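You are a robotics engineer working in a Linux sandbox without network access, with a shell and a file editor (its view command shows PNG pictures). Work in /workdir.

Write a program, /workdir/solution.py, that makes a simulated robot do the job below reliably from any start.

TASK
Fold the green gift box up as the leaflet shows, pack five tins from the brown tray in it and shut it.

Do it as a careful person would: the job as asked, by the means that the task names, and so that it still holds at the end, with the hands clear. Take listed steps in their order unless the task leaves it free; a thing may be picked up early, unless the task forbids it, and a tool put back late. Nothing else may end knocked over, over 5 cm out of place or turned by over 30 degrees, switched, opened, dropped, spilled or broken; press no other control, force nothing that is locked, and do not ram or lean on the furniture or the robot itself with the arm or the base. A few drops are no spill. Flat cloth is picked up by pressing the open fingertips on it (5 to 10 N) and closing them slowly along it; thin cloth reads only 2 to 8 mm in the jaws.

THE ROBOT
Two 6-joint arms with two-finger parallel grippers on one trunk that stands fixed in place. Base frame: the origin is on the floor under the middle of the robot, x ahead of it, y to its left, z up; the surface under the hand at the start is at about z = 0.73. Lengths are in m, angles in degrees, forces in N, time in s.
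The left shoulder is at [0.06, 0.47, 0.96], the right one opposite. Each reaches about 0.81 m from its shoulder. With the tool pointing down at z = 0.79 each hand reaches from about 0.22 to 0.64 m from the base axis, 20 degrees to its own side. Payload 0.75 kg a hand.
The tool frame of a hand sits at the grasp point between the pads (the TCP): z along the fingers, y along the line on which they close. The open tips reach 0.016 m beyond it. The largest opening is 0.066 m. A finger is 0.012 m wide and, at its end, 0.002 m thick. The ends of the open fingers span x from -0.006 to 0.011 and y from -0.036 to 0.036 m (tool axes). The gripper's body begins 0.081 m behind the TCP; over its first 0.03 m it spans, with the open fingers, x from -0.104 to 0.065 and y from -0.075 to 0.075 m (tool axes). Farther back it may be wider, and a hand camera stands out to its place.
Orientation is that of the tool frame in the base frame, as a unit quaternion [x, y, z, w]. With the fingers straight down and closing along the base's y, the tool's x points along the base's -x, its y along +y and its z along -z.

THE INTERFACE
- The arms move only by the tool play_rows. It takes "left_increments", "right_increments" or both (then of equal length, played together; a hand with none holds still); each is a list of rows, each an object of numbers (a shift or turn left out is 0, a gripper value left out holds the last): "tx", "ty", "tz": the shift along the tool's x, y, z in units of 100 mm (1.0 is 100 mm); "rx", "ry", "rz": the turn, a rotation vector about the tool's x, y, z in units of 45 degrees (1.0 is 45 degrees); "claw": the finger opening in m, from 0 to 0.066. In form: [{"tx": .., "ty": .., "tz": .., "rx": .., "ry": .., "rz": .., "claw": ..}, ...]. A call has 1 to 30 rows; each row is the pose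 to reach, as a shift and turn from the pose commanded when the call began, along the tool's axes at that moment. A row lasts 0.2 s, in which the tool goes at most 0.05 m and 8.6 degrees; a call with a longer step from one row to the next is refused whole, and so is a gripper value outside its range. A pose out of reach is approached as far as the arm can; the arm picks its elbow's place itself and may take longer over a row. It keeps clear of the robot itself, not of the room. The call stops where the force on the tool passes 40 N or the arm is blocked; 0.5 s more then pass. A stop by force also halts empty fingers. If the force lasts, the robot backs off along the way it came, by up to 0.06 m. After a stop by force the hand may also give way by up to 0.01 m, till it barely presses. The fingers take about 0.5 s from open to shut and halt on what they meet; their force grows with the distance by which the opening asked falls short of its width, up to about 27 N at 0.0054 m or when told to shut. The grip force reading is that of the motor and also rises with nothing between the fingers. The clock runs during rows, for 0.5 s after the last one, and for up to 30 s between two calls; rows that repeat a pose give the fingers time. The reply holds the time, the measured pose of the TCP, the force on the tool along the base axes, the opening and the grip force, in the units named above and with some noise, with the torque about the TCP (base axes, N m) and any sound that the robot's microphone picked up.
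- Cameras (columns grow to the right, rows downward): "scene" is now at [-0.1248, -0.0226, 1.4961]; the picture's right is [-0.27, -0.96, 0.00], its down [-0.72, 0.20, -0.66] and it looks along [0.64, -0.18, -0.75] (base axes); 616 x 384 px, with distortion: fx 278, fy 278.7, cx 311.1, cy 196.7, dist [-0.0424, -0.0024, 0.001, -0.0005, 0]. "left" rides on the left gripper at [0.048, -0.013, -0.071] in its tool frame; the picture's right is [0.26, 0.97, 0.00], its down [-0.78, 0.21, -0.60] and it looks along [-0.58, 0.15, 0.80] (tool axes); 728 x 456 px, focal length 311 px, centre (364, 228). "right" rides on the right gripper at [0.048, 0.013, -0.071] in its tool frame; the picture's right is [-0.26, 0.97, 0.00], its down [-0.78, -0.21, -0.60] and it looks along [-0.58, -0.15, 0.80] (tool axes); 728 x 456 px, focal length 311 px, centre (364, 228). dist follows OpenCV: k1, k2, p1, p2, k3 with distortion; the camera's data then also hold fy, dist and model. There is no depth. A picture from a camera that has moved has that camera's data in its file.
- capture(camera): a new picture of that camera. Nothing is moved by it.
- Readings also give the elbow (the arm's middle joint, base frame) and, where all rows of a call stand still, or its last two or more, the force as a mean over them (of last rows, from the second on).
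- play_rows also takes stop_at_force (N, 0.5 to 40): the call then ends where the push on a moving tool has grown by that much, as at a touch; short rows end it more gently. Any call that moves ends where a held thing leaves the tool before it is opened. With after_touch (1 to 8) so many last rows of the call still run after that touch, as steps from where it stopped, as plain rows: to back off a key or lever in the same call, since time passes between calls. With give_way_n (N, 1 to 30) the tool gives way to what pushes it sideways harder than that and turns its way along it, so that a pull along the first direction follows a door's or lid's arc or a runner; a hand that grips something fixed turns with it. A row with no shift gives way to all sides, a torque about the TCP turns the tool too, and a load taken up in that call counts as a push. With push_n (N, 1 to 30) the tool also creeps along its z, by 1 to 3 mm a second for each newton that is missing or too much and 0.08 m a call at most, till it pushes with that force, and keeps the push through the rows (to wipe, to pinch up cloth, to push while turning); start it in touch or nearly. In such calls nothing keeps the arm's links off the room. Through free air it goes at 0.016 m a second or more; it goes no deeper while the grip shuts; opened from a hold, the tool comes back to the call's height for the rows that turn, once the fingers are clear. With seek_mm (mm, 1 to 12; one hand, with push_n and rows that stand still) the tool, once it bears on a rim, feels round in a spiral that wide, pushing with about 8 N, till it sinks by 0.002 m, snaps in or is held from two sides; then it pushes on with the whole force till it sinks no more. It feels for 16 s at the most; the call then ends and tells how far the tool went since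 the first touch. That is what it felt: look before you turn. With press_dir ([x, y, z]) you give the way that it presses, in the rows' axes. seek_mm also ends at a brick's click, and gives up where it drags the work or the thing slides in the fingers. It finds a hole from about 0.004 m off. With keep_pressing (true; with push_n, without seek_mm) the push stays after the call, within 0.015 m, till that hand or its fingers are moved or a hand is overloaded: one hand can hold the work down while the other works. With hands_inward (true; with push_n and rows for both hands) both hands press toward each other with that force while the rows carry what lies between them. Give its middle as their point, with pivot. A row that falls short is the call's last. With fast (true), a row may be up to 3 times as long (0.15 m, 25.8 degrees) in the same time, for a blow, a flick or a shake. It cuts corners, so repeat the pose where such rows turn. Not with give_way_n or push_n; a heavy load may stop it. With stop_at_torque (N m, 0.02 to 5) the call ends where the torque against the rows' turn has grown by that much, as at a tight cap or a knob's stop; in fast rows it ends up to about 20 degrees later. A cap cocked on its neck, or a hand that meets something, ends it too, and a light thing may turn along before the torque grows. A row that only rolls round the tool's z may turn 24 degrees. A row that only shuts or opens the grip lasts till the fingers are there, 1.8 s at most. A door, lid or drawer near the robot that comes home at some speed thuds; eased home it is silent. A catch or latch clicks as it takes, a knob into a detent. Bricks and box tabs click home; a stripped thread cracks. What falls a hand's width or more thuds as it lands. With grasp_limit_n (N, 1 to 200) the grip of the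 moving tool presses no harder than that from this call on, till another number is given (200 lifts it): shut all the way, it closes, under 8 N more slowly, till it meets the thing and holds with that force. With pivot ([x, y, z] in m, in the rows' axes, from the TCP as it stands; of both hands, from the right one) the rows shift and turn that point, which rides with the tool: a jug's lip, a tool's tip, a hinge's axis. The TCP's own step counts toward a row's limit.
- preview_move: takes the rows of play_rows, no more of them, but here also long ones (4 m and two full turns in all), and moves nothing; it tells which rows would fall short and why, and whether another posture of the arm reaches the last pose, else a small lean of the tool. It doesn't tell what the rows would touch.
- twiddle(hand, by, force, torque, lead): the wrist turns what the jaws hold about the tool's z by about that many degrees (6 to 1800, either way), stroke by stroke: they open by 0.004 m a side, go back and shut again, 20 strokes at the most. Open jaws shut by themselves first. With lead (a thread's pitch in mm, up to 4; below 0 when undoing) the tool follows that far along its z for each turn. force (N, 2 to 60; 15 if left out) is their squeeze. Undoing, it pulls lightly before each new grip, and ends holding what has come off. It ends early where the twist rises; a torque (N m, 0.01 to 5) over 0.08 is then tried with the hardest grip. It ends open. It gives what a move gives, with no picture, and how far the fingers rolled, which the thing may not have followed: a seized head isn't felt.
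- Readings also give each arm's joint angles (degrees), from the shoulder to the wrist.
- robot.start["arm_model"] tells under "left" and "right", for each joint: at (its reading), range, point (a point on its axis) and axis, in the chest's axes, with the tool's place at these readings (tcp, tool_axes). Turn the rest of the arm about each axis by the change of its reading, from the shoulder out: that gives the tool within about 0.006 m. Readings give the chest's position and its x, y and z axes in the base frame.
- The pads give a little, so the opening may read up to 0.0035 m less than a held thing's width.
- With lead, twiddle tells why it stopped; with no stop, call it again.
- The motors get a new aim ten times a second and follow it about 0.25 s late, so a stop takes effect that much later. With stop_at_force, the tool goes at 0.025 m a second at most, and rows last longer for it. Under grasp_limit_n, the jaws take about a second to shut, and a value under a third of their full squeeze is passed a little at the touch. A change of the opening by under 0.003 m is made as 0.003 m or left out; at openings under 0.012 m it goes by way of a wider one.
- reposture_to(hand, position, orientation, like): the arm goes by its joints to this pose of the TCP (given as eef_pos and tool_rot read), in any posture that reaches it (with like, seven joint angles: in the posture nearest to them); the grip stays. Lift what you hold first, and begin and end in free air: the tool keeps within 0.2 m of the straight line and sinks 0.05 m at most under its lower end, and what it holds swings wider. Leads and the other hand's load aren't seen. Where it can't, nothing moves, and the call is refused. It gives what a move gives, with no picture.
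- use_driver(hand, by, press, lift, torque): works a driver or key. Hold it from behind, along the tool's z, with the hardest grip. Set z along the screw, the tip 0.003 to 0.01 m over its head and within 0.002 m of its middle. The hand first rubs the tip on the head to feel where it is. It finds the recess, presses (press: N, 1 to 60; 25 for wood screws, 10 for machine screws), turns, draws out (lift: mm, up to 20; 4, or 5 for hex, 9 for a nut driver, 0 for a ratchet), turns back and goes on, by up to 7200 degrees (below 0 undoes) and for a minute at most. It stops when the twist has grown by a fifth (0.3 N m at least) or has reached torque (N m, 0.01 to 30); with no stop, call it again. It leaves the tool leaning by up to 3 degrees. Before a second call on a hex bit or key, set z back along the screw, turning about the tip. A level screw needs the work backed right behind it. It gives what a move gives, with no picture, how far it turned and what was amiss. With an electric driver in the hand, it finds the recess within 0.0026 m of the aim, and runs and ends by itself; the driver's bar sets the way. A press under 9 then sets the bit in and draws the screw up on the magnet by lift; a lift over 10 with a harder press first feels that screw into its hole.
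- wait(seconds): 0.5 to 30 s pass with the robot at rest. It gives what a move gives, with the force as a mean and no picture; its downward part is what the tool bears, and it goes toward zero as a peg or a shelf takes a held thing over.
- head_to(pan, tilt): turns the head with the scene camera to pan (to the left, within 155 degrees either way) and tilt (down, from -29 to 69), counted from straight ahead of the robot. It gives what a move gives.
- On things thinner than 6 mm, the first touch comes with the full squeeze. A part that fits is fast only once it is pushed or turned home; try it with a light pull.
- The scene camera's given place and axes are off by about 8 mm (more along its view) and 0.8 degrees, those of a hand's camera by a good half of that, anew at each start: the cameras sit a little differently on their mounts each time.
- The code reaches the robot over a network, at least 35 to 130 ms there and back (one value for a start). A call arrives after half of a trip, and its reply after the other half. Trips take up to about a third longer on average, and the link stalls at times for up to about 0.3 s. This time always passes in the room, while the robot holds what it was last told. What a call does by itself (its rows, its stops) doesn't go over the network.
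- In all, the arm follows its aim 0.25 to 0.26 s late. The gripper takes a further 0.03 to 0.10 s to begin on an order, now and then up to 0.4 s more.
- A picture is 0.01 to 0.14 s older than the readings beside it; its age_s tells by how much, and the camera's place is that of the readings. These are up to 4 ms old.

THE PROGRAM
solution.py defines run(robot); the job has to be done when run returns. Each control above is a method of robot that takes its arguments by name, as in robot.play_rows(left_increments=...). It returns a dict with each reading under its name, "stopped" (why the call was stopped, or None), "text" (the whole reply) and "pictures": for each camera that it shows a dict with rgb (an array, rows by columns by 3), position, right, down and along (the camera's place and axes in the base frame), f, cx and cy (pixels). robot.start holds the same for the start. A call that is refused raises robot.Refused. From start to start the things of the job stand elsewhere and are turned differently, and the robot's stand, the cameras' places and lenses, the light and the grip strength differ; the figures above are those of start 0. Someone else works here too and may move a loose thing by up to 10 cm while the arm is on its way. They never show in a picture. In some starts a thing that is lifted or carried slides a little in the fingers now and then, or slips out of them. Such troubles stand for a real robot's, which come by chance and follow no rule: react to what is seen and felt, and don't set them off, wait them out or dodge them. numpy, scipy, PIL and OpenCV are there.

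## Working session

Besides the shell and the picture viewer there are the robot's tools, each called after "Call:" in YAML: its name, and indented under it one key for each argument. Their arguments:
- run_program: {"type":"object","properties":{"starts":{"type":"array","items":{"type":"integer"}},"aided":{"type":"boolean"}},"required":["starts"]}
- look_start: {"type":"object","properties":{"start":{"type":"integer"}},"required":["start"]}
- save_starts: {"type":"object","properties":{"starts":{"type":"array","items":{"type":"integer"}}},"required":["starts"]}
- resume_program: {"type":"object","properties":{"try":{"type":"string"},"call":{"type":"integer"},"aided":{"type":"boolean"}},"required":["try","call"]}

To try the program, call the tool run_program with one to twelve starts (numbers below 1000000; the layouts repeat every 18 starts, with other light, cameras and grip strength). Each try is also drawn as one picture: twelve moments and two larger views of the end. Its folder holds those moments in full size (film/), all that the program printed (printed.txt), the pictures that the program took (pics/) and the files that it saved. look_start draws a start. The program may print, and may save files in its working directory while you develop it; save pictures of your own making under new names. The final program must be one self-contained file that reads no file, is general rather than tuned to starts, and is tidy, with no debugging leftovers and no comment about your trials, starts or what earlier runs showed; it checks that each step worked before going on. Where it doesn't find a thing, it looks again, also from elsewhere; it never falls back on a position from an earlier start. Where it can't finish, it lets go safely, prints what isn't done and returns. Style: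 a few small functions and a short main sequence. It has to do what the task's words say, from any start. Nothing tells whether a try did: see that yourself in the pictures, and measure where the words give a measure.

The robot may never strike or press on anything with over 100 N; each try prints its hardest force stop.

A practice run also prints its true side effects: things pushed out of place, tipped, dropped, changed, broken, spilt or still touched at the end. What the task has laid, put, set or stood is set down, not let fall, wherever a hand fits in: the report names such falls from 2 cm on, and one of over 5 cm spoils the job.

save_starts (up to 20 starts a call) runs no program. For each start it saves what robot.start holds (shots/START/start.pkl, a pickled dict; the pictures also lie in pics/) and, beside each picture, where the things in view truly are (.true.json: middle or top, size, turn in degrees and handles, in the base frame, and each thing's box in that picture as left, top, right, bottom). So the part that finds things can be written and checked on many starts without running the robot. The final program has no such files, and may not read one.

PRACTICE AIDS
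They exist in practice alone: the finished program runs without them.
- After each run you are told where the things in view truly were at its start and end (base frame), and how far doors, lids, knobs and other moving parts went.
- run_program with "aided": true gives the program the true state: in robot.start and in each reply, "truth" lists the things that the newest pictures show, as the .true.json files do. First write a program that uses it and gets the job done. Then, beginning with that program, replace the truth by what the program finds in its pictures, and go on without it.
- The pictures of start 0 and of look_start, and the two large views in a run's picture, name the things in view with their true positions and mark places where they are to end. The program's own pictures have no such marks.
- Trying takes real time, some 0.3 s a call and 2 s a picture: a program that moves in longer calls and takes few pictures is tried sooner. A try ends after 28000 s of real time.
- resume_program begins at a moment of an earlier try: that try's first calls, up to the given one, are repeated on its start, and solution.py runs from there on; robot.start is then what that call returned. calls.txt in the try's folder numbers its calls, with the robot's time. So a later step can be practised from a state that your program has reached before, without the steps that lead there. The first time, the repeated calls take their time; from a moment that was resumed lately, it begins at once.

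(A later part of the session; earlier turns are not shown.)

```bash
cd /workdir && cat src/e_steps.py
```

```text
# ---------------------------------------------------------------- poses of a hand on the box

def hand(x, y, z, yaw, lean_x=0.0, lean_y=0.0):
    """A hand that points down, its camera facing yaw, its wrist leaning so many degrees towards +x and +y."""
    return shift(x, y, z) @ turn(-lean_y, lean_x) @ turn(z=yaw) @ turn(y=180)


def pressing(u, v, yaw, lean, height=0.0):
    """Both fingertips on the flat card."""
    return shift(u, v, CARD + 5 * abs(np.sin(lean * DEG)) + height) @ turn(z=yaw) @ turn(y=180 + lean)


class Grip:
    """Poses of a hand whose fingers close across a panel.

    The panel's slope counts from flat, the hand's roll from upright towards the inside.
    """

    def __init__(self, box, name, lean, yaw, along):
        a, b, *others = PANELS[name][1]
        line = (b - a) / norm(b - a)
        self.crease = shift(*(a + b) / 2 + line * along)
        self.crease[:3, :2] = np.c_[np.cross(line, (0, 0, 1)), line]
        self.width = -apply(inv(self.crease), others)[:, 0].min()
        self.wrist = shift(z=5 * abs(np.sin(lean * DEG))) @ turn(x=lean) @ turn(z=yaw) @ turn(y=180)
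        self.box, self.name, self.way = box, name, (lean, yaw, along)

    def lookout(self):
        return self.crease @ shift(25, 0, 115) @ self.wrist @ shift(x=25)

    def pinch(self, inset, roll, opening, height=0.0):
        """The inner fingertip on the card, so far inside the crease."""
        height += CARD / 2 + 2.1 * np.sin(max(roll, 0) * DEG)
        return self.crease @ shift(inset, 0, height) @ turn(y=roll) @ shift(-opening / 2) @ self.wrist

    def edge(self, slope, **folds):
        """The panel's free edge, with its own crease giving way."""
        state = {**self.box.state, **folds}
        state[self.name] += slope - sum(state[name] for name in CREASES.get(self.name, [self.name]))
        return self.box.frame(self.name, state) @ self.crease @ shift(-self.width, 0, -CARD / 2)

    def fork(self, slope, roll, depth, opening, **folds):
        """The panel's edge against the outer finger, so deep between the fingers."""
        return self.edge(slope, **folds) @ turn(y=roll - slope) @ shift(opening / 2 + depth / 10, 0, -depth) @ self.wrist

    def push(self, slope, roll, depth, opening):
        """The outer fingertip on the panel's outside, so far from its edge."""
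        return self.edge(slope) @ shift(depth) @ turn(y=roll - slope) @ shift(opening / 2) @ self.wrist

    def ear(self, angle, height=0.0):
        """Astride the upper edge of an ear."""
        far, back = np.sign(self.crease[:2, 3])
        spot = shift(far * (116 + height), back * 122, CARD / 2) @ turn(y=90 * far)
        return self.box.frame(self.name, {self.name: angle}) @ spot @ self.wrist

    def curl(self, front, over, roll, gap):
        """The inner fingertip on the lining's outside and the outer one so far off the wall; with that opening.

        Rim and lining together are folded by the angle over.
        """
        rim = max(over / 14, over - 123)
        spot = self.box.frame("lining", {"front": front, "rim": rim, "lining": over - rim}) @ self.crease @ shift(-36, 0, -1.5)
        opening = np.clip((spot[1, 3] + 93 + gap) / np.cos(roll * DEG), 9, 66)
        return spot @ turn(y=roll - front - over) @ shift(-opening / 2) @ self.wrist, opening

    def clamp(self, height, roll=0.0):
        """Astride the finished front wall."""
        return shift(self.crease[0, 3], WALL, height) @ turn(z=90) @ turn(y=roll) @ self.wrist


WALL = -88.2
STATIONS = {"near side": (0, 55, -55), "far side": (0, 55, -55), "near wing": (15, -15, 45), "far wing": (-15, 15, -45),
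            "flap": (0, 40, -40)}


def grips(box, name, leans=(0, 12, -12, 25, -25)):
    return [Grip(box, name, *way) for way in product(leans, (90, -90), STATIONS.get(name, [0]))]


# ---------------------------------------------------------------- handling the box

def lead(rig, arm, *poses, **options):
    """Moves the hand through poses that are given on the box."""
    box = rig.box.pose()
    rig.move(arm, *[(box @ each[0], each[1]) if isinstance(each, tuple) else box @ each for each in poses], **options)


def follow(rig, arm, poses, presses=None):
    """The same against a load, pressing down so hard and making up step by step for what the soft joints yield."""
    extra = np.zeros(3)
    for pose, press in zip(poses, presses or [0] * len(poses)):
        for _ in range(3):
            with suppress(Slipped):
                lead(rig, arm, pose, free=False, push=extra[:2], press=press - extra[2])
                tell(rig, arm, 'f' + str(extra.round()))
                if norm(arm.force) < 31:
                    extra = np.clip(extra + arm.wanting(), [-10, -10, press - 17], 10)
                if norm(between(arm.pose(), arm.pose(arm.goal))[:3]) < 5:
                    break
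        tell(rig, arm, 'curl')


def survey(rig, arm=None, slid=6.0):
    """Measures the box with the head's camera and that arm's. Gives the head's view."""
    box, views = rig.box, [rig.look(each) for each in dict.fromkeys((arm, None))]
    before, best = box.state, (np.inf, None)
    for size in (slid, 25, 50):
        box.measure(views, size)
        best = miss, box.state = min(best, (box.mismatch(views), box.state), key=lambda each: each[0])
        rig.misses = [miss]
        if miss < 2:
            break
    else:
        if box.mismatch(views[-1:]) > 5:
            box.state = before
            raise Failed("the box does not look as it should")
    box.loose = {}
    return views[-1]


def reach_for(rig, arm, ways, claw=66):
    """Brings the hand to the start of the best of the ways."""
    way, joints = choose(rig, arm, ways)
    start = rig.box.pose() @ ways[way][0]
    if steps(arm.pose(), start, 25, 12) > 1 or abs(joints - arm.q).max() > 1:
        travel(rig, arm, start, joints, claw)
    return way


def approach(rig, arm, ways):
    """The same, with a look at the box from there."""
    before = arm.q
    way = reach_for(rig, arm, ways)
    if arm.q is not before:
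        survey(rig, arm)
    return way


def look_over(rig):
    """Surveys the box afresh; if it has loose panels, with a hand above them."""
    loose = rig.box.loose
    with attempt():
        survey(rig, slid=20)
    if loose:
        u, v, _ = np.mean([apply(rig.box.frame(name), PANELS[name][1]).mean(0) for name in loose], 0)
        rig.box.loose = loose
        reach_for(rig, rig.left, {way: [pressing(u, v, *way) @ shift(z=-190)] * 2
                                  for way in product(range(0, 360, 45), (15, 0, -15, 30))})
        survey(rig, rig.left, 12)


def hold_ways(spots, start=(0, 0, 110)):
    return {spot: [shift(*start) @ pressing(*spot), pressing(*spot)] for spot in spots}


def bear_on(rig, arm, pose, force, push=(0, 0)):
    """Presses down at the pose, less hard if the reading comes near the robot's limit. Gives the force used."""
    used = min(force, 8)
    while True:
        lead(rig, arm, pose, pace=5, press=used, push=np.multiply(push, used > 8))
        tell(rig, arm, f'bear{used:.0f}')
        more = min(force - used, (29 - norm(arm.force)) / 1.5)
        if more < 2:
            return used
        used += more


def hold_down(rig, arm, ways, force):
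    spot = approach(rig, arm, ways)
    lead(rig, arm, shift(z=10) @ pressing(*spot), claw=20, pace=20)
    bear_on(rig, arm, pressing(*spot), force)
    return pressing(*spot)


def hold_for(rig, arm, holds, force, ways, *tasks):
    """Holds the box down in such a way that the other hand can work along one of the ways."""
    make_room(rig, (arm, holds), (rig.other(arm), ways), *tasks)
    holds = sparing(rig, arm, holds, ways)
    if room_for(rig, arm, holds, alone=False) < min(ROOMY, room_for(rig, arm, holds)):
        park(rig, rig.other(arm))
    return hold_down(rig, arm, holds, force)


def withdraw(rig, arm, *poses, **options):
    """Moves the hand away from what it touches, and goes on if the robot stops at that."""
    with attempt():
        return rig.move(arm, *poses, pace=18, free=False, **options)
    rig.move(arm, poses[-1], pace=18, free=False, **options)


def let_go(rig, arm, height=100):
    withdraw(rig, arm, shift(z=10) @ arm.pose(), shift(z=height) @ arm.pose())


def way_out(rig, arm):
    """The room that the hand has on its best way up from the work, and the end of that way."""
    pose = arm.pose()
    rise = max(TABLE + 130 - pose[2, 3], 40)
    ends = [shift(z=rise) @ pose, pose @ shift(z=-rise), shift(0, rise / 3 * arm.side, rise) @ pose]
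    ways = np.array([[blend(pose, end, share) for share in (0.3, 0.6, 1)] for end in ends])
    rooms = leeway(rig, arm, ways, alone=False)[0].max(0).clip(None, ROOMY)
    return rooms.max(), ends[rooms.argmax()]


def stand_back(rig):
    """Lets go of everything and takes both hands away, the freer one first."""
    busy = [arm for arm in rig.arms if not is_parked(arm)]
    for arm in busy:
        opening = 66 if arm.squeeze > 3 or arm.width > 25 else arm.claw
        with attempt():
            withdraw(rig, arm, shift(z=3) @ arm.pose(), (shift(z=6) @ arm.pose(), opening), grasp_limit_n=200)
    for arm in sorted(busy, key=lambda arm: -way_out(rig, arm)[0]):
        with attempt():
            withdraw(rig, arm, way_out(rig, arm)[1])
        with attempt():
            park(rig, arm)


def take(rig, arm, grip):
    """Shuts the fingers on a raised panel. Gives the hand's roll and how deep the panel lies between them."""
    slope = rig.box.slope(grip.name)
    roll = max(slope - 90, -13)
    depth = min(grip.edge(slope)[2, 3] - 1.2, 18)
    askew = (roll + 90 - slope) * DEG
    opening = depth * (np.tan(askew) - 0.1) + CARD / np.cos(askew)
    ready = grip.fork(slope, roll, depth, opening + 4)
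    lead(rig, arm, ready @ shift(z=-depth - 15), ready, claw=opening + 16, pace=18)
    rig.settle(arm, rig.box.pose() @ ready, within=1.5 if depth < 18 else 3)
    tell(rig, arm, 'in', grip)
    lead(rig, arm, ready, shift(z=3 * askew) @ ready, claw=0, free=False)
    return roll, depth


def release(rig, arm, opening):
    withdraw(rig, arm, arm.pose(), arm.pose() @ shift(z=-35), claw=opening, grasp_limit_n=200)


def slide_holds(box):
    """Holds for sliding the box: on a side that stands, or else with the fingertips on its bottom."""
    holds = {grip: [grip.lookout(), grip.fork(77, -13, 18, 2)] for name in box.standing() for grip in grips(box, name)}
    return holds or hold_ways((0, v, yaw, lean) for lean in (0, 20, -20) for v in (60, 20) for yaw in range(0, 360, 45))


def slide_box(rig, place):
    stages = [blend(np.eye(4), inv(rig.box.pose()) @ on_table(*place), share) for share in (0, 0.5, 1)]
    ways = {way: [above, *(stage @ on for stage in stages), stages[-1] @ above]
            for way, (above, on) in slide_holds(rig.box).items()}
    arm = max(rig.arms, key=lambda arm: min(ROOMY, room_for(rig, arm, ways)))
    park(rig, rig.other(arm))
    if rig.box.standing():
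        grip = approach(rig, arm, ways)
        held = grip.fork(rig.box.slope(grip.name), *take(rig, arm, grip), 0)
        lead(rig, arm, *[stage @ held for stage in stages[1:]], pace=10)
        rig.box.put(arm.pose() @ inv(held))
        release(rig, arm, 30)
    else:
        held, way = hold_down(rig, arm, ways, 8), (place - rig.box.place())[:2]
        lead(rig, arm, stages[-1] @ held, pace=10, press=8, push=4 * way / (norm(way) + 5))
        rig.box.put(arm.pose() @ inv(held))
        let_go(rig, arm, 50)
    rig.move(arm, shift(z=65) @ arm.pose(), claw=66, pace=25)
    survey(rig, arm, slid=10)
    if arm is rig.right:
        park(rig, arm)


def make_room(rig, *tasks):
    """Slides the box to where the hands have room for the tasks, if need be. Tells whether it did."""
    for slides in range(3):
        place = best_place(rig, tasks, slide_holds(rig.box))
        if place is None:
            return slides > 0
        slide_box(rig, place)
    return True


# ---------------------------------------------------------------- raising a panel from the table

SPAN = 63.0
# Ways to pinch, tried in turn: the roll at which both fingertips touch down, the squeeze and the inward push.
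PINCHES = [(-2.3, 14.5, 3), (-2.7, 16.5, 6), (-2.0, 13.5, 0), (-2.4, 15.5, 8), (-3.0, 14, 2), (-2.1, 18, 4), (-2.5, 11.5, 0)]


def pinch_ways(box, name, tried=()):
    return {grip: [grip.lookout(), *(grip.pinch(SPAN - grip.width, roll, 66) for roll in (-3, 15, 40))]
            for grip in grips(box, name, (0, 8, -8)) if grip.way not in tried}


def bend_ways(box, name):
    start = [(14, -13, 10, 24)] * int(box.slope(name) < 25) + [(max(box.slope(name), 36), -13, 18, 14)]
    end = (135, 46, 18, 2) if name in (*SIDES, "lining") else (168, 47, 12, 2)
    return {grip: [grip.lookout(), *(grip.fork(*each) for each in (*start, (100, 15, 18, 2), end))]
            for grip in grips(box, name)}


def pinch_up(rig, arm, grip, level, squeeze, push):
    """Lifts a panel that lies flat: one finger presses beside its crease, the other takes its edge along.

    The arm helps only with a push towards its shoulder, since one away from it unloads the fingers.
    Gives the roll up to which the edge stayed on the finger.
    """
    inset, raised, reached = SPAN - grip.width, grip.edge(rig.box.slope(grip.name))[2, 3], 0
    inward = (rig.box.pose() @ grip.crease)[:2, 0]
    inward *= push * (inward @ [np.cos(arm.q[0]), np.sin(arm.q[0])] < -0.2)

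    def rolled(roll):
        c, s = inset * np.cos(roll * DEG), inset * np.sin(roll * DEG)
        return grip.pinch(inset, roll, min(arm.width + 2, c + np.sqrt(grip.width**2 - (s + CARD / 2 + raised) ** 2)))

    above = grip.pinch(inset, level, 66, 6)
    lead(rig, arm, shift(z=15) @ above, above, claw=66, pace=20)
    rig.settle(arm, rig.box.pose() @ above)
    with attempt():
        press = bear_on(rig, arm, grip.pinch(inset, level, 66), 26)
        lead(rig, arm, *[grip.pinch(inset, level, SPAN - 2)] * 2, claw=46, grasp_limit_n=12, press=press)
        tell(rig, arm, 'sq', grip)
        for first, last, limit, share in ((-1.8, 3, 12, 1), (4, 14, squeeze, 1), (15, 25, 12.5, 0.5), (26, 38, 10, 0)):
            press += min(0, 30 - norm(arm.force))
            lead(rig, arm, *map(rolled, np.linspace(first, last, 10)), grasp_limit_n=limit, press=press, push=share * inward)
            tell(rig, arm, 'sq', grip)
            if arm.squeeze < 3:
                break
            reached = last
    pose = arm.pose()
    withdraw(rig, arm, shift(z=5) @ pose, (shift(z=12) @ pose, 66), (shift(z=20) @ pose, 66))
    withdraw(rig, arm, shift(z=35) @ pose, claw=66, grasp_limit_n=200)
    return reached


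def press_over(rig, arm, grip, top, seconds):
    """Presses a panel, held by its faces and leaning far inwards, down to the slope top."""
    lead(rig, arm, *[grip.push(slope, 45, 12, opening) for slope, opening in ((138, 3), (148, 5), (158, 7))],
         press=12, grasp_limit_n=12, pace=5)
    tell(rig, arm, 'over', grip)
    lead(rig, arm, (grip.push(160, 35, 12, 14), 14), *[(grip.push(top, 0, 12, 28), 28)] * 2, press=12)
    rig.wait(seconds)
    tell(rig, arm, 'top', grip)
    lead(rig, arm, *[grip.push(slope, 0, 12, 28) for slope in (140, 115, 85)], free=False, grasp_limit_n=200)


def bend(rig, arm, grip, top, seconds):
    """Takes a raised panel between the fingers and bends it on; with a deep grip as far as the slope top."""
    held = False
    with attempt():
        roll, depth = take(rig, arm, grip)
        for rolls in ((roll + 5, 5), np.linspace(5, min(top - 91, 46), 4)[1:])[int(arm.width < 2.5):]:
            askew = np.arctan2(max(arm.width - 2, 0), depth + 2) / DEG
            if arm.holds():
                lead(rig, arm, *[grip.fork(roll + 90 - askew, roll, depth, arm.width) for roll in rolls], free=False)
        tell(rig, arm, 'roll', grip)
        held = arm.holds()
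        if held and depth > 14 and top > 140:
            press_over(rig, arm, grip, top, seconds)
        else:
            rig.wait(seconds * (held and depth > 14))
            lead(rig, arm, grip.fork(100 - askew, 10, depth, arm.width), free=False)
    release(rig, arm, 50)
    return held


def raise_panel(rig, name, least, top, seconds):
    """Folds a panel until it stays at the least slope, by holding it bent to the slope top for a while."""
    arm, box, lost, tried = rig.left, rig.box, False, []
    for _ in range(16):
        slope = box.slope(name)
        if slope >= least:
            return
        if slope < (24 if lost else 8):
            make_room(rig, (arm, bend_ways(box, name)), (arm, pinch_ways(box, name)))
            others = pinch_ways(box, name, tried[-6:])
            grip = approach(rig, arm, others if room_for(rig, arm, others) > 0 else pinch_ways(box, name))
            box.loose = {name: (0, 40)}
            lost, roll = False, pinch_up(rig, arm, grip, *PINCHES[len(tried) % len(PINCHES)])
            box.loose = {name: (max(slope - 6, roll - 30, 0), max(slope + 2, 0.9 * roll + 2))}
            tried.append(grip.way)
        else:
            make_room(rig, (arm, bend_ways(box, name)))
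            grip = approach(rig, arm, bend_ways(box, name))
            box.loose = {name: (max(slope - 6, 0), 116)}
            lost = not bend(rig, arm, grip, top, seconds)
        lead(rig, arm, grip.lookout(), claw=66, pace=25)
        survey(rig, arm)
    raise Failed(f"the {name} does not come up")


# ---------------------------------------------------------------- ears and front wall

def ear_ways(box, name):
    return {grip: [grip.ear(box.state[name], 90), *map(grip.ear, np.linspace(box.state[name], 140, 5)), grip.ear(95, 90)]
            for grip in grips(box, name, (0, 12, -12))}


FRONT_HOLDS = hold_ways((u, -180, -90 * way, lean * way) for way in (1, -1) for lean in (45, 35) for u in (0, 35, -35))


def turn_ear(rig, name):
    """Turns an ear in while the other hand keeps the box from turning with it."""
    arm, angle = rig.left, rig.box.state[name]
    hold_for(rig, rig.right, FRONT_HOLDS, 12, ear_ways(rig.box, name))
    grip = approach(rig, arm, ear_ways(rig.box, name))
    rig.box.loose = {name: (0, 100)}
    lead(rig, arm, grip.ear(angle, 35), grip.ear(angle), claw=24, pace=18)
    lead(rig, arm, grip.ear(angle), claw=0, free=False)
    tell(rig, arm, 'sq')
    if arm.holds():
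        lead(rig, arm, *map(grip.ear, np.linspace(angle, 140, 13)[1:]), free=False)
        rig.wait(15)
        tell(rig, arm, 'top')
        angle = 95
        lead(rig, arm, *map(grip.ear, (123, 106, angle)), free=False)
        rig.box.state[name] = 82 if arm.holds() else 40
    release(rig, arm, 24)
    lead(rig, arm, grip.ear(angle, 90), claw=66, pace=25)
    let_go(rig, rig.right, 110)
    rig.box.loose = {name: (rig.box.state[name] - 30, 100)}
    survey(rig, arm)


def fold_ears(rig):
    for name in EARS * 3:
        if rig.box.state[name] < 72:
            turn_ear(rig, name)
    park(rig, rig.right)
    if min(rig.box.state[name] for name in EARS) < 72:
        raise Failed("an ear does not stay in")


# Stages of rolling the front wall over the ears, as Grip.curl takes them, with the downward force that they need.
CURL = {(35, 52, -42, 200): 0, (50, 64, -42, 200): 0, (65, 71, -42, 40): 2, (77, 80, -34, 30): 5,
        (84, 95, -18, 22): 9, (86, 112, -8, 18): 11, (87, 120, -5, 8): 11, (88, 131, -2, 5): 11,
        (90, 144, 0, 3): 8, (90, 158, 0, 1): 5, (90, 172, 0, 0): 3}
INSIDE_HOLDS = hold_ways((0, 10, 90 * way + aside, lean * way)
                         for way, lean in ((1, 35), (1, 45), (-1, 50)) for aside in (0, 15, -15))
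CREST_PRESSES = hold_ways(((u, -86.5, 90 * way + aside, lean * way, 48) for lean in (20, 12, 27) for aside in (0, -20, 20)
                           for u in (50, 68) for way in (1, -1)), (0, 25, 32))
LOCKED = {**dict.fromkeys([*SIDES, "near front ear", "far front ear", "front"], 89.5), "rim": 84, "lining": 96}
SPRUNG = {"front": (44, 60), "lining": (40, 110)}


def wall_grips(box):
    """Grips on the lining that leave the other hand room on the wall's top."""
    return [Grip(box, "lining", *way) for way in ((0, 90, 35), (-12, 90, 35), (-12, -90, 52), (-22, -90, 40), (-22, 90, 35))]


def curl_ways(box):
    return {grip: [grip.lookout(), grip.fork(77, -13, 18, 2, front=0), grip.fork(90, 0, 18, 2, front=70),
                   shift(0, -25) @ grip.curl(*min(CURL))[0], *(grip.curl(*stage)[0] for stage in list(CURL)[1::2])]
            for grip in wall_grips(box)}


def lift_front(rig, grip):
    """Breaks the front wall's crease by lifting the wall by its lining."""
    arm, rig.box.loose = rig.right, {"front": (0, 44), "lining": (25, 65)}
    take(rig, arm, grip)
    follow(rig, arm, [grip.fork(80 + front / 7, front / 7 - 10, 18, 2, front=front) for front in (15, 35, 55, 72)])
    rig.wait(5)
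    lead(rig, arm, grip.fork(85, -5, 18, 2, front=37), free=False)
    if not arm.holds():
        raise Failed("the lining slipped out")
    release(rig, arm, 40)
    rig.box.state.update(front=37, rim=8, lining=37)


def curl_front(rig, grip):
    """Pushes the lining over the ears with one finger and squeezes the doubled wall."""
    arm, state = rig.right, rig.box.state
    over = state["rim"] + state["lining"]
    stages = [stage for stage in CURL if stage[1] > min(over, 125)]
    slope = rig.box.slope("lining") * DEG
    start = shift(0, -25 * np.sin(slope), -25 * np.cos(slope)) @ grip.curl(state["front"], over, stages[0][2], 200)[0]
    lead(rig, arm, shift(z=40) @ start, start, claw=66, pace=20)
    rig.box.loose = SPRUNG
    follow(rig, arm, [grip.curl(*stage) for stage in stages] + [(grip.clamp(17), 0)], [*map(CURL.get, stages), 2])
    if not 6 < arm.width < 14:
        raise Failed("the front wall is not between the fingers")


def stroke_lining(rig, grip):
    """Strokes down the doubled wall with a light grip, squeezes it and goes back up with the fingers eased."""
    for claw, squeeze, height, press in ((0, 8, 18, 12), (0, 8, 18, 18), (0, 6, 18, 18), (0, 6, 18, 22), (0, 200, 18, 12),
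                                         (13, 200, 18, 6), (13, 200, 25, 0), (0, 8, 24, 0)):
        with suppress(Slipped):
            lead(rig, rig.right, *[grip.clamp(height)] * 3, claw=claw, press=press, free=False, grasp_limit_n=squeeze)
        tell(rig, rig.right, 'top')


def click_tabs(rig, grip):
    """One hand presses on the wall's top while the other strokes the lining down: until the tabs click, and once more."""
    left, right = rig.arms
    let_go(rig, left, 70)
    spot = reach_for(rig, left, CREST_PRESSES, claw=3)
    for aside in (0, -3, 3, -6, 0):
        rig.box.put(rig.box.pose() @ shift(y=(inv(rig.box.pose()) @ right.pose())[1, 3] - WALL))
        crest = shift(y=aside) @ pressing(*spot)
        lead(rig, left, shift(z=22) @ crest, shift(z=12) @ crest, claw=3, pace=15)
        rig.settle(left, rig.box.pose() @ shift(z=12) @ crest)
        bear_on(rig, left, crest, 8)
        tell(rig, left, 'crest')
        if left.pose()[2, 3] > TABLE + 52:
            bear_on(rig, left, crest, 28, push=-3 * rig.box.pose()[:2, 1])
            for count in range(3):
                clicked = rig.clicks
                if clicked or count < 2:
                    stroke_lining(rig, grip)
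                if clicked:
                    withdraw(rig, right, right.pose(), claw=30, grasp_limit_n=200)
                    return rig.wait(20)
        let_go(rig, left, TABLE + 75 - left.pose()[2, 3])
    raise Failed("the tabs do not click")


def fold_front(rig):
    """Stands the front wall up, rolls its lining over the ears and sees that it stays so."""
    box = rig.box
    if not rig.clicks:
        raise_panel(rig, "lining", 35, 120, 0)
        hold_for(rig, rig.left, INSIDE_HOLDS, 18, curl_ways(box), (rig.left, CREST_PRESSES))
        grip = approach(rig, rig.right, sparing(rig, rig.right, curl_ways(box), CREST_PRESSES))
        if box.state["front"] < 25:
            lift_front(rig, grip)
        curl_front(rig, grip)
        click_tabs(rig, grip)
    box.state.update(LOCKED)
    box.loose = {"front": (40, 90)}
    stand_back(rig)
    survey(rig, slid=12)
    if box.state["front"] < 75:
        rig.clicks, box.loose, box.state["rim"] = 0, SPRUNG, 15
        raise Failed("the front wall has sprung open")
    box.state.update(LOCKED)
    box.locked = LOCKED
```

```bash
cd /workdir && cat src/c_box.py src/h_setup.py
```

```text
# ---------------------------------------------------------------- the box

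def panels():
    """Each panel of the blank: its parent and its corners, anticlockwise; the first two lie on its crease."""
    table = {
        "bottom": (None, [(86.5, 91.5), (-86.5, 91.5), (-86.5, -91.5), (86.5, -91.5)]),
        "front": ("bottom", [(88, -91.5), (-88, -91.5), (-88, -141.5), (88, -141.5)]),
        "rim": ("front", [(83.5, -141.5), (-83.5, -141.5), (-83.5, -148.5), (83.5, -148.5)]),
        "lining": ("rim", [(83.3, -148.5), (-83.3, -148.5), (-80.4, -196), (80.4, -196)]),
        "back": ("bottom", [(-86.5, 91.5), (86.5, 91.5), (86.5, 141.5), (-86.5, 141.5)]),
        "lid": ("back", [(-82.3, 141.5), (82.3, 141.5), (82.3, 314), (-82.3, 314)]),
        "flap": ("lid", [(-76.8, 314), (76.8, 314), (65.2, 355.2), (-65.2, 355.2)])}
    for name, parent, corners in (
            ("side", "bottom", [(86.5, 89), (86.5, -89), (136, -89), (136, 89)]),
            ("front ear", "{} side", [(134, -88.2), (89, -88.2), (89, -148), (124, -148), (134, -128)]),
            ("back ear", "{} side", [(90, 88.2), (134, 88.2), (134, 125), (124, 145), (90, 145)]),
            ("wing", "lid", [(82.3, 306.9), (82.3, 146), (99.1, 154.8), (112.4, 171.9), (123.5, 193.2),
                             (123.5, 290.8)])):
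        table["far " + name] = parent.format("far"), corners
        table["near " + name] = parent.format("near"), [(-u, v) for u, v in corners[1::-1] + corners[:1:-1]]
    return {name: (parent, np.array([(u, v, CARD / 2) for u, v in corners]))
            for name, (parent, corners) in table.items()}


PANELS = panels()
SIDES = ["far side", "near side"]
EARS = ["near back ear", "near front ear", "far front ear", "far back ear"]
# The creases whose folds add up to a panel's slope, where there is more than its own.
CREASES = {"lining": ["front", "rim", "lining"], "lid": ["back", "lid"]}


def cut_edges(name):
    corners = PANELS[name][1]
    if name == "bottom":
        return join(edge_points([(u, v, CARD / 2) for u, v in slot], 2) for slot in SLOTS)
    return edge_points(np.roll(corners, -1, 0), 3, closed=False)


CUT_EDGES = {name: cut_edges(name) for name in PANELS}
RIMS = {name: np.vstack([np.linspace(a, b, 1 + int(norm(b - a) / 20), endpoint=False)
                         for a, b in zip(corners, np.roll(corners, -1, 0))]) for name, (_, corners) in PANELS.items()}
PLACE = ("x", "y", "yaw")


class Box:
    """Where the box lies and how far each of its creases is folded.

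    Creases that have been worked on since the last look are loose: they may be anywhere within a range.
    Those that the front wall's tabs hold are locked.
    """

    def __init__(self, place):
        self.state = {**dict(zip(PLACE, place)), **{name: 0.0 for name in PANELS}}
        self.loose = {}
        self.locked = {}

    def place(self):
        return np.array([self.state[name] for name in PLACE])

    def pose(self):
        return on_table(*self.place())

    def put(self, pose):
        self.state.update(x=pose[0, 3], y=pose[1, 3], yaw=np.arctan2(pose[1, 0], pose[0, 0]) / DEG)

    def slope(self, name):
        return sum(self.state[each] for each in CREASES.get(name, [name]))

    def standing(self):
        return [name for name in SIDES if self.state[name] > 55]

    def frame(self, name, changes=()):
        """What takes the panel's points from the flat blank to where they are on the box."""
        parent, (a, b, *_) = PANELS[name]
        if parent is None:
            return np.eye(4)
        angle = dict(changes).get(name, self.state[name])
        return self.frame(parent, changes) @ shift(*a) @ turn(*(b - a) / norm(b - a) * angle) @ shift(*-a)

    def points(self):
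        """Points that outline the room the box takes; once its flap is up, with the way of the lid."""
        backs = [self.state["back"], *(range(10, 60, 12) if self.state["flap"] > 60 else ())]
        return np.vstack([apply(frame, RIMS[name]) for back in backs for name, frame in self.frames({"back": back}).items()])

    def gap(self, points):
        return np.min([gap_to_block(points, frame, PANELS[name][1].min(0) - 1.5, PANELS[name][1].max(0) + 1.5)
                       for name, frame in self.frames().items()], 0)

    def frames(self, changes=()):
        """For each panel, what takes its points from the flat blank to where they are now."""
        state = {**self.state, **dict(changes)}
        frames = {"bottom": on_table(state["x"], state["y"], state["yaw"])}
        for name, (parent, (a, b, *_)) in list(PANELS.items())[1:]:
            frames[name] = frames[parent] @ shift(*a) @ turn(*(b - a) / norm(b - a) * state[name]) @ shift(*-a)
        return frames

    def edges(self, view, frames):
        """The rims of the panels' faces towards the camera, as an entry of a model to fit."""
        eye = view.pose[:3, 3]
        facing = {name: np.tanh((apply(inv(frame), eye)[2] - CARD / 2) / 3) for name, frame in frames.items()}
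        points = np.vstack([apply(frames[name], CUT_EDGES[name][0] + [0, 0, facing[name] * CARD / 2])
                            for name in PANELS])

        def directions():
            along = np.vstack([CUT_EDGES[name][1] @ frames[name][:3, :3].T * facing[name] for name in PANELS])
            for name, (_, corners) in PANELS.items():
                start, ends = apply(inv(frames[name]), eye), apply(inv(frames[name]), points)
                share = (CARD / 2 - start[2]) / (ends[:, 2] - start[2] + 1e-9)
                hits = start + share[:, None] * (ends - start)
                inside = np.cross(np.roll(corners, -1, 0) - corners, hits[:, None] - corners)[..., 2].min(1) > 0
                along[inside & (share > 0) & (share < 1)] = 0
            return along

        return view, view.pose, points, directions, False

    def edges_seen(self, view, frames):
        """How many points of the rims lie on borders of the card, and of the loose panels' edges on its flutes."""
        _, _, points, along, _ = self.edges(view, frames)
        count = view.find_edges(points, along(), 1.5)[0].sum()
        for name in self.loose:
            shades = np.log(10 + view.sample(view.rgb[..., 0], view.project(apply(frames[name], CUT_EDGES[name][0]))))
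            count += 2 * np.nansum((abs(np.diff(shades, 2)) / 0.3 - 0.3).clip(0, 1))
        return count

    def silhouette(self, view, frames):
        """The box as the view would show it, at half size."""
        pixels = view.project(np.vstack([apply(frames[name], RIMS[name]) for name in PANELS]))
        mask = np.zeros(view.card.shape, np.uint8)
        for rim in np.split(np.rint(pixels * 8).astype(np.int32), np.cumsum([len(rim) for rim in RIMS.values()])[:-1]):
            cv2.fillPoly(mask, [rim], 1, shift=4)
        return mask

    def mismatch(self, views):
        """By how many pixels, on the whole, the box's outline misses that in the views."""
        wrong, outline = 50, 10
        for view in views:
            mask = self.silhouette(view, self.frames())
            inner, outer, around = cv2.erode(mask, None), cv2.dilate(mask, None), cv2.dilate(mask, np.ones((13, 13)))
            bare = cv2.morphologyEx(view.card, cv2.MORPH_CLOSE, np.ones((7, 7))) < -0.5
            wrong += (inner & bare).sum() + ((around - outer) & (view.card > 0.5)).sum()
            outline += ((outer - mask) & bare).sum()
        return 2 * wrong / outline

    def measure(self, views, slid):
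        """Updates the state from pictures, where the box may have slid by about so much."""
        loose = self.loose

        def overlap(changes):
            frames = self.frames(changes)
            return sum(np.vdot(self.silhouette(view, frames).astype(np.float32), view.card)
                       * ((view.pose[2, 3] - TABLE) / 200) ** 2 for view in views)

        def support(changes):
            frames = self.frames(changes)
            return sum(self.edges_seen(view, frames) * 220 / (view.pose[2, 3] - TABLE) for view in views)

        def align(size):
            names = [*PLACE, *loose]
            start = np.array([self.state[name] for name in names])
            simplex = start + np.vstack([0 * start, np.diag([1, 1, 0.4] + [1.2] * len(loose))]) * size
            best = minimize(lambda x: -overlap(zip(names, x)), start, method="Nelder-Mead",
                            options={"initial_simplex": simplex, "xatol": abs(size) / 30, "fatol": np.inf})
            self.state.update(zip(names, best.x))

        def scan(score, step):
            now = [self.state[name] for name in loose]
            choices = product(*(np.arange(low, high + 1, step * len(loose)) for low, high in loose.values()))
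            best = max(choices, key=lambda angles: score(dict(zip(loose, angles))) - norm(np.subtract(angles, now)) / 20)
            self.state.update(zip(loose, best))

        def refine(spreads):
            def model(x):
                frames = self.frames(zip(spreads, x))
                return [self.edges(view, frames) for view in views]

            x, _ = fit(model, [self.state[name] for name in spreads], list(spreads.values()), (6, 4, 3))
            self.state.update(zip(spreads, x))

        self.state = {**self.state, **{name: np.clip(self.state[name], *loose[name]) for name in loose}}
        for size in (2 * slid, -2 * slid):
            align(size)
            scan(overlap, 4)
        align(6)
        refine(dict.fromkeys(PLACE, 1.5))
        scan(overlap if len(loose) > 1 else lambda changes: support(changes) + overlap(changes) / 40, 2)
        refine({name: 1.5 for name in self.state if name in loose or self.state[name] and name not in self.locked})
        self.state.update({name: np.clip(self.state[name], *loose[name]) for name in loose})


# ---------------------------------------------------------------- getting ready

def learn_arm(rig, arm, place):
    """Looks at the blank from several postures and learns the arm's errors from that."""
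    shots = []
    for v, yaw, lean_x, lean_y, height in ((60, 10, 0, 5, 250), (0, 60, -20, 30, 150), (120, 110, 15, 20, 200),
                                           (-60, 150, 20, 35, 170), (-90, 90, 0, 45, 130), (-40, 40, 20, 10, 140),
                                           (200, -10, -15, -15, 170), (220, -60, 0, -5, 220), (0, -20, 0, 30, 190)):
        for extra in range(0, 50, 5):
            target = apply(on_table(*place), (0, v if arm.side > 0 else v / 3 - 80, 0))
            pose = hand(*target, -yaw * arm.side, lean_x, (lean_y + extra) * arm.side)
            pose = pose @ shift(z=height / pose[2, 2])
            pose[0, 3] = np.clip(pose[0, 3], 290, 400)
            if arm.solve(shift(10, -10 * arm.side) @ pose) is not None:
                rig.swing(arm, arm.solve(pose), claw=66)
                rig.wait(0.5)
                picture = rig.robot.capture(camera=arm.name)["pictures"][arm.name]
                shots.append((arm.q, View(picture), picture))
                break
    return calibrate(arm, shots, place)




def turn_head(rig, aside=0):
    if rig.aside != aside:
        rig.robot.head_to(pan=12 + aside, tilt=52)
        rig.aside = aside
        rig.wait(0.5)


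def look_for_blank(rig):
    for aside in (0, 20, -20, 45, -45):
        turn_head(rig, aside)
        place = find_blank(rig)
        if place is not None:
            return place
    raise Failed("the flat box is not to be seen")


def get_ready(rig):
    """Finds the blank and what stands around it, and learns the errors of arms and cameras."""
    for arm in rig.arms:
        rig.swing(arm, arm.solve(parked(arm)))
    place = look_for_blank(rig)
    for arm in rig.arms:
        for _ in range(3):
            found = learn_arm(rig, arm, place)
            print(arm.name, found, abs(arm.errors / ARM_SPREAD).max().round(1))
            rig.swing(arm, arm.solve(parked(arm)))
            before, place = place, look_for_blank(rig)
            if norm(place - before) < 3 and sum(found[1:]) > 300:
                break
            arm.errors *= 0
        else:
            raise Failed(f"the {arm.name} hand's camera does not find the flat box")
    rig.box = Box(place)
    rig.room = Room(rig.look(), rig.box)


# ---------------------------------------------------------------- the job

def raise_sides(rig):
    for name in sorted(SIDES, key=lambda name: -room_for(rig, rig.left, bend_ways(rig.box, name))):
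        raise_panel(rig, name, 77, 137, 25)


def raise_wings(rig):
    for name in ("far wing", "near wing"):
        raise_panel(rig, name, 86, 160, 25)


def raise_flap(rig):
    raise_panel(rig, "flap", 72, 137, 25)


STEPS = [(get_ready, "finding the box"), (raise_sides, "raising the sides"), (fold_ears, "turning the ears in"),
         (fold_front, "locking the front wall"), (raise_wings, "raising the lid's wings"),
         (raise_flap, "raising the lid's flap"), (raise_back, "raising the back wall"),
         (pack_tins, "packing the tins"), (shut_lid, "shutting the lid")]


def carry_out(rig, step):
    """Tries the step up to four times, with a fresh look at the box after each setback."""
    for _ in range(4):
        try:
            if rig.box:
                look_over(rig)
            step(rig)
            return True
        except (Failed, rig.robot.Refused) as why:
            print("Setback:", why)
            stand_back(rig)
    return False


def run(robot):
    rig = Rig(robot)
    for number, (step, _) in enumerate(STEPS):
        if not carry_out(rig, step):
            print("Not done:", ", ".join(name for _, name in STEPS[number:]))
            return
    print("The box is folded, packed and shut.")
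```

```bash
cd /workdir && cat dev/harness.py dev/all.py mk.py sm.sh br.sh; cat tmp/t11.py tmp/m.py
```

```text
import pickle as _pk, base64 as _b64, traceback as _tb
np.set_printoptions(suppress=True,linewidth=200,precision=1)
class Spy:
    def __init__(s,r): s.r=r; s.n=0; s.start=r.start; s.Refused=r.Refused; s.truth={}; s.both={}; s.pics=[]; s.tag=''; s.trace=[]
    def __getattr__(s,k):
        f=getattr(s.r,k)
        def g(**kw):
            r=f(**kw); s.n+=1
            if 'time' in r: s.t=r['time']
            if s.n-G.get('since',0)>G.get('budget',380): raise RuntimeError('step too long')
            for line in r['text'].split('\n'):
                if any(w in line.lower() for w in('sound','heard','click','thud','short')): print('   !!',s.n,line[:200])
                if 'out of reach' in line and G.get('strict',0): raise RuntimeError(line)
            if k=='capture':
                s.truth={t['name'].replace('green gift box','').strip() or 'box':t for t in r.get('truth') or []}
                s.both.update(s.truth); c=kw['camera']; p=r['pictures'][c]; name=f'v{s.n:04d}_{c}_{s.tag}'
                cv2.imwrite(name+'.jpg',np.asarray(p['rgb'])[...,::-1],[1,95])
                rig=G.get('rig'); arm={'left':rig.left,'right':rig.right}.get(c)
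                v=View({**p,'rgb':np.zeros((4,4,3))})
                s.pics.append((name,{a:b for a,b in p.items() if a!='rgb'},arm.pose()@arm.camera_mount() if arm else v.pose@nudge(rig.head_errors),r.get('truth'),[(a.pose(),a.width) for a in rig.arms],dict(rig.box.state) if rig.box else None,G.pop('ask',None)))
            return r
        return g
G={}
def mark(name,**extra):
    rig=G['rig']; G.update(extra,since=rig.robot.n)
    st=dict(arms=[a.__dict__ for a in rig.arms],rig={k:_enc(v) for k,v in rig.__dict__.items() if k not in('robot','left','right','arms','reply')},G={k:(('obj',type(v).__name__,{a:b for a,b in v.__dict__.items() if b is not rig}) if type(v).__name__ in('Box','Room') else v) for k,v in G.items() if k!='rig'},n=rig.robot.n)
    _pk.dump(st,open(f'state_{name}.pkl','wb')); print('MARK',name,'call',rig.robot.n,'t',getattr(rig.robot,'t',0))
def snap(tag,*cams):
    rig=G['rig']; rig.robot.tag=tag; T={}
    for c in cams or ('scene',): rig.robot.capture(camera=c); T.update(rig.robot.truth)
    rig.robot.tag=''
    ab=lambda k:''.join(w[0] for w in k.split()).upper()
    print(rig.robot.n,tag,T.get('box',{}).get('centre'),T.get('box',{}).get('yaw'),T.get('box',{}).get('tilt'),' '.join(f"{ab(k)}={t['now']:.0f}" for k,t in sorted(T.items()) if abs(t.get('now',0))>0.5))
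    return T
def where(arm,B,tag=''):
    p=inv(B)@arm.pose(); e=between(arm.nominal(arm.q),arm.aim)
    print('   ',tag,arm.name,p[:3,3],'z',np.round(p[:3,2]*100),'w',round(arm.width,1),'F',G['rig'].reply[arm.name+'_contact_force'],'grip',G['rig'].reply[arm.name+'_finger_force'],'q',(arm.q/DEG).round().astype(int)[3:],'dq',(arm.q-arm.goal)/DEG)
_play=Rig.play
def _traced(self,arm,path,claws=None,free=True,**o):
    try: _play(self,arm,path,claws,free,**o)
    finally:
        r=self.reply; self.robot.trace.append(dict(n=self.robot.n,arm=arm.name,q=arm.q,aimq=arm.solve_nominal(arm.aim,arm.q),goal=arm.goal,way=arm.way,free=free,F=r[arm.name+'_contact_force'],T=r[arm.name+'_torque'],stopped=r['stopped'],pose=arm.pose(),w=arm.width))
Rig.play=_traced
def run(robot):
    spy=Spy(robot); rig=G['rig']=Rig(spy)
    if STATE:
        st=_pk.loads(_b64.b64decode(STATE))
        for a,d in zip(rig.arms,st['arms']): a.__dict__.update(d)
        rig.__dict__.update({k:_dec(v) for k,v in st['rig'].items()}); spy.n=st['n']; rig.reply=robot.start
        for k,v in st['G'].items():
            if isinstance(v,tuple) and len(v)==3 and isinstance(v[0],str) and v[0]=='obj':
                o=object.__new__(globals()[v[1]]); o.__dict__.update(v[2]); v=o
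            G[k]=v
    try: experiment(rig)
    except Exception: print('EXC',' > '.join(f'{f.name}:{f.lineno}' for f in _tb.extract_tb(__import__('sys').exc_info()[2])),_tb.format_exc().strip().split('\n')[-1])
    _pk.dump(spy.pics,open('pics.pkl','wb'))
    _pk.dump(spy.trace,open('trace.pkl','wb'))
    print(' '*2500+'.')
TN={'front':'front wall','rim':'wall top','lining':'inner wall','back':'back wall','lid':'lid','flap':'lid flap'}
for _a,_b in(('near','left'),('far','right')):
    for _n in('side','front ear','back ear'): TN[f'{_a} {_n}']=f'{_b} {_n}'
    TN[f'{_a} wing']=f'{_b} lid wing'
def report(box,n=None,T=None):
    T=G['rig'].robot.truth if T is None else T
    print('      est',np.array([box.state[k] for k in('x','y','yaw')]),' '.join(f"{k}={box.state[k]:.0f}/{T.get(TN[k],{}).get('now',np.nan):.0f}"+(f'({n[k]})' if n else '') for k in TN if abs(box.state[k])>0.5 or abs(T.get(TN[k],{}).get('now',0))>1),sum(n.values()) if n else '')
def see(tag,box,loose=(),cams=('right',),slid=4):
    rig=G['rig']; rig.robot.tag=tag; T={}; V=[]
    for c in cams: V.append(rig.look({'left':rig.left,'right':rig.right}.get(c))); T.update(rig.robot.truth)
    rig.robot.tag=''; n=box.measure(V,loose,slid); print(rig.robot.n,tag,end=''); report(box,n,T); return T


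def _enc(v): return ('obj',type(v).__name__,v.__dict__) if type(v).__name__ in('Box','Room') else v
def _dec(v):
    if isinstance(v,tuple) and len(v)==3 and isinstance(v[0],str) and v[0]=='obj':
        o=object.__new__(globals()[v[1]]); o.__dict__.update(v[2]); return o
    return v
def tell(rig,arm,tag,grip=None):
    P=inv(rig.box.pose()@(grip.crease@shift(z=-1.5) if grip else np.eye(4)))@arm.pose(); tips=apply(P,[(0,arm.width/2,0),(0,-arm.width/2,0)])
    tips=tips[np.argsort(tips[:,0])][:,::2] if grip else tips
    ang=''
    if not grip: tips=np.r_[tips[np.argmax(tips[:,1])],(inv(rig.box.pose())[:3,:3]@between(arm.pose(arm.goal),arm.pose())[:3])].round().astype(int)
    if tag in G.get('snaps',()):
        rig.robot.tag=tag; rig.robot.capture(camera=arm.name); rig.robot.tag=''; T=rig.robot.truth
        ang=' '.join(f"{''.join(w[0] for w in k.split()) if ' ' in k else k}={T[TN[k]]['now']:.0f}" for k in TN if TN[k] in T and abs(T[TN[k]]['now']-rig.box.state[k])>3)
    if tag[:4]=='bear' and not G.get('verbose'): return
    if tag[:2]=='f[' and not G.get('verbose'): return
    if tag=='curl' and not ang: return
    if tag=='curl': print('            ',ang); return
    print(f".  {rig.robot.n} {tag:6}",np.round(tips,1).tolist(),'w',round(arm.width,1),'g',rig.reply[arm.name+'_finger_force'],'F',np.round(rig.reply[arm.name+'_contact_force']).astype(int),ang)
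_survey=survey
def survey(rig,arm=None,slid=6.0):
    loose=dict(rig.box.loose); G['ask']=(loose,slid); rig.robot.tag='s'; rig.robot.both={}; r=_survey(rig,arm,slid); rig.robot.tag=''; T=rig.robot.both; box=rig.box
    b=T.get('box'); e=b and box.place()-[b['centre'][0]*1000,b['centre'][1]*1000,b['yaw']]
    if b: e=e-G.setdefault('off',e)
    ang=' '.join(f"{k}={box.state[k]:.0f}/{T.get(TN[k],{}).get('now',np.nan):.0f}" for k in TN if k in loose or abs(box.state[k]-T.get(TN[k],{}).get('now',box.state[k]))>5)
    odd=max(rig.misses)>1.5 or (b and abs(e).max()>2.5)
    print(('' if ang or odd else '.')+f' {rig.robot.n} see',box.place().round(),*(('err',e,'mis',np.array(rig.misses)) if odd else ()),ang)
    return r
_choose=choose
def choose(rig,arm,ways):
    way,q=_choose(rig,arm,ways); print('. choose',arm.name,list(ways).index(way),way if isinstance(way,tuple) else '','room',leeway(rig,arm,rig.box.pose()@np.array(ways[way]))[0].max().round(),(q/DEG).round()[3:]); return way,q
_slide=slide_box
def slide_box(rig,place):
    print('SLIDE',rig.box.place(),'->',place); return _slide(rig,place)
import contextlib as _cl
@_cl.contextmanager
def attempt():
    try: yield
    except Failed as e: print('ATTEMPT FAILED',G['rig'].robot.n,e)
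_stand=stand_back
def stand_back(rig):
    snap('back','left','right','scene'); _stand(rig)
def experiment(rig):
    for i,(step,name) in enumerate(STEPS):
        if i<G.get('next',0): continue
        if not carry_out(rig,step): print('NOT DONE',name); break
        mark(step.__name__.split('_')[1],next=i+1)
    snap('end')
import sys,glob,base64,pickle
src=''.join(open(f).read() for f in sorted(glob.glob('/workdir/src/*.py')))
if len(sys.argv)>1:
    st=''
    if len(sys.argv)>2:
        d=glob.glob(f'/workdir/runs/{int(sys.argv[2].split("_")[0]):03d}_'+('start'+sys.argv[2].split('_')[1] if '_' in sys.argv[2] else '*'))[0]; b=open(f'{d}/state_{sys.argv[3]}.pkl','rb').read(); st=base64.b64encode(b).decode(); print('resume',d.split('/')[-1],pickle.loads(b)['n'])
    src+=f'STATE={st!r}\n'+open('/workdir/dev/harness.py').read()+open(f'/workdir/dev/{sys.argv[1]}.py').read()
open('/workdir/solution.py','w').write(src.rstrip()+'\n'); compile(src,'solution.py','exec')
#!/bin/bash
# one-line-per-event summary of a run number
for d in $(ls -d /workdir/runs/$(printf %03d $1)_*); do echo "== ${d##*/} $(grep -E '^MARK' $d/printed.txt | awk '{printf "%s:%s ", $2, $4}')"; grep -E 'Setback|EXC|ATTEMPT|NOT DONE|Not done|!!|shut\?|^[0-9]+ end' $d/printed.txt | sed 's/; the commanded pose.*//; s/hand out of reach, approached as far as the arm can//; s/(the readings are.*//' | cut -c1-170 | head -${2:-7}; done; date
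#!/bin/bash
# brief log of runs given by number
for n in "$@"; do D=$(ls -d /workdir/runs/$(printf %03d $n)_*); for d in $D; do echo "== $d"; sed 's/ *$//' $d/printed.txt | grep -v '^----' | grep -v '^\.' | grep -v '^ *\.$' | cut -c1-200; done; done; date
exec(open('/workdir/dev/lib.py').read())
def load(run,mark):
    st=pickle.load(open(glob.glob(f'/workdir/runs/{run}')[0]+f'/state_{mark}.pkl','rb'))
    rig=object.__new__(Rig); rig.arms=[object.__new__(Arm),object.__new__(Arm)]; rig.left,rig.right=rig.arms
    for a,d in zip(rig.arms,st['arms']): a.__dict__.update(d)
    for k,v in st['rig'].items():
        if isinstance(v,tuple) and len(v)==3 and isinstance(v[0],str):
            o=object.__new__(globals()[v[1]]); o.__dict__.update(v[2]); v=o
        setattr(rig,k,v)
    return rig
if __name__=='__main__':
  for s in (0,13,3):
    rig=load(f'055_start{s}','ears')
    for a in rig.arms:
        q=a.solve(hand(350,100*a.side,TABLE+20,0)); print(a.name,apply(a.nominal(q),(0,0,-120))-apply(a.pose(q),(0,0,-120)))
    for place in ((316,52,7),(380,150,0))[:2 if s==0 else 0]:
        rig.box.state.update(zip(PLACE,place)); print(place)
        for g,w in curl_ways(rig.box).items():
            room,first=leeway(rig,rig.right,rig.box.pose()@np.array([w]))
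            q=rig.right.solve(rig.box.pose()@g.clamp(17))
            if q is None: continue
            rig.right.q=q; rig.right.width=9
            r=leeway(rig,rig.left,rig.box.pose()@np.array(list(CREST_PRESSES.values())),alone=False)[0].max(0).reshape(3,4,2,2)
            print(room.max().round(),'by lean 22,12,30,36: u50',r[:,:,0].max((0,2)).round(),'u68',r[:,:,1].max((0,2)).round(),'by aside',r[:,0,1].round().tolist())
import sys,glob,cv2,numpy as np
# usage: m.py cols scale run:call ...
ims=[]
for a in sys.argv[3:]:
    r,ns=a.split(':')
    for n in ns.split(','):
        fs=sorted(glob.glob(f'/workdir/runs/{r}/v{int(n):04d}_*.jpg')) if n.isdigit() else sorted(glob.glob(f'/workdir/runs/{r}/v*{n.split("#")[0]}*.jpg'))[int(n.split('#')[1]):][:1]
        for f in fs:
            im=cv2.imread(f)
            if im.shape[1]>700: im=np.ascontiguousarray(im[::-1,::-1])
            im=cv2.resize(im,(728,456)); cv2.putText(im,r+' '+f.split('/')[-1][:-4],(5,20),0,0.7,(0,255,255),2); ims.append(im)
c,sc=int(sys.argv[1]),float(sys.argv[2])
ims=[cv2.resize(i,None,fx=sc,fy=sc,interpolation=cv2.INTER_AREA) for i in ims]; ims+=[ims[0]*0]*(-len(ims)%c)
cv2.imwrite('/workdir/tmp/a.jpg',np.vstack([np.hstack(ims[i:i+c]) for i in range(0,len(ims),c)]))
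```

```bash
cd /workdir && grep -v '^\.' runs/071_start106/printed.txt | cut -c1-220 | head -70
```

```text
left [112, 214, 181, 224, 142, 133, 149, 111, 130, 193] 0.9
right [112, 228, 279, 240, 306, 283, 257, 203, 181, 201] 0.9
MARK ready call 64 t 96.4
SLIDE [353.8 133.5   2.6] -> [315.  162.5   2.6]
 93 see [310. 159.   3.] far side=0/0
ATTEMPT FAILED 106 the left arm: stopped in row 8 (left hand): the force on the tool passed its limit at 49 N (the readings are from after the stop); the commanded pose is now the measured one
 111 see [299. 159.   3.] far side=16/15
 120 see [317. 161.   2.] far side=67/67
 132 see [313. 159.   3.] far side=80/80
SLIDE [312.8 159.2   2.7] -> [315.  323.   37.5]
 162 see [314. 318.  38.] near side=23/21
 178 see [318. 326.  42.] near side=80/80
MARK sides call 178 t 300.5
SLIDE [318.7 326.2  41.8] -> [390.  218.    7.5]
 189 see [397. 221.   9.] err [ 0.2 -0.  -0.5] mis [5.4] near side=81/50 near back ear=0/-11
 192 see [395. 222.   9.] err [-1.9  0.6 -0.8] mis [7.9] near side=76/50 near back ear=0/-11
Setback: the box does not look as it should
201 back [0.407, 0.218, 0.733] 9.0 1 BW=-1 FW=1 LBE=-10 LFE=1 LS=50
 208 see [397. 223.   9.] err [-1.3  0.5 -0.8] mis [2.5] near back ear=0/-10
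 211 see [397. 224.   9.] err [-1.1  1.4 -0.6] mis [7.1] near side=71/50
 218 see [398. 226.   9.] err [-0.4  1.5 -0.5] mis [3.3] near side=73/50 near back ear=0/-10
 225 see [398. 225.   9.] err [-0.   0.3 -0.5] mis [3.6] near side=74/48 near back ear=-9/-10
SLIDE [397.7 224.8   9.1] -> [331.  209.   17.5]
 230 see [397. 224.   9.] err [-0.7 -0.1 -0.6] mis [5.6] near side=74/48
 239 see [331. 209.  17.] err [-2.6 -0.2 -1.3] mis [0.6] near side=67/48
Setback: the left hand has no room
248 back [0.343, 0.205, 0.733] 18.0 1 BW=-1 FW=1 LFE=1 RBE=-1 RS=78
SLIDE [333.2 209.5  17.5] -> [387.  209.   -2.5]
Setback: the left hand has no room
274 back [0.395, 0.204, 0.733] -2.0 1 BW=-1 FW=1 LFE=1 RBE=-1 RS=78
 281 see [386. 209.  -2.] err [ 0.3  0.5 -0.8] mis [2.1] 
SLIDE [386.  209.   -2.2] -> [387. 227.  -5.]
Setback: the left hand has no room
301 back [0.395, 0.22, 0.732] -4.0 1 LFE=1 LS=48 RBE=-1 RS=78
NOT DONE turning the ears in
309 end [0.394, 0.219, 0.732] -4.0 1 BW=-1 LBE=-8 LS=48 RBE=-1
                                                                                                                                                                                                                            
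```

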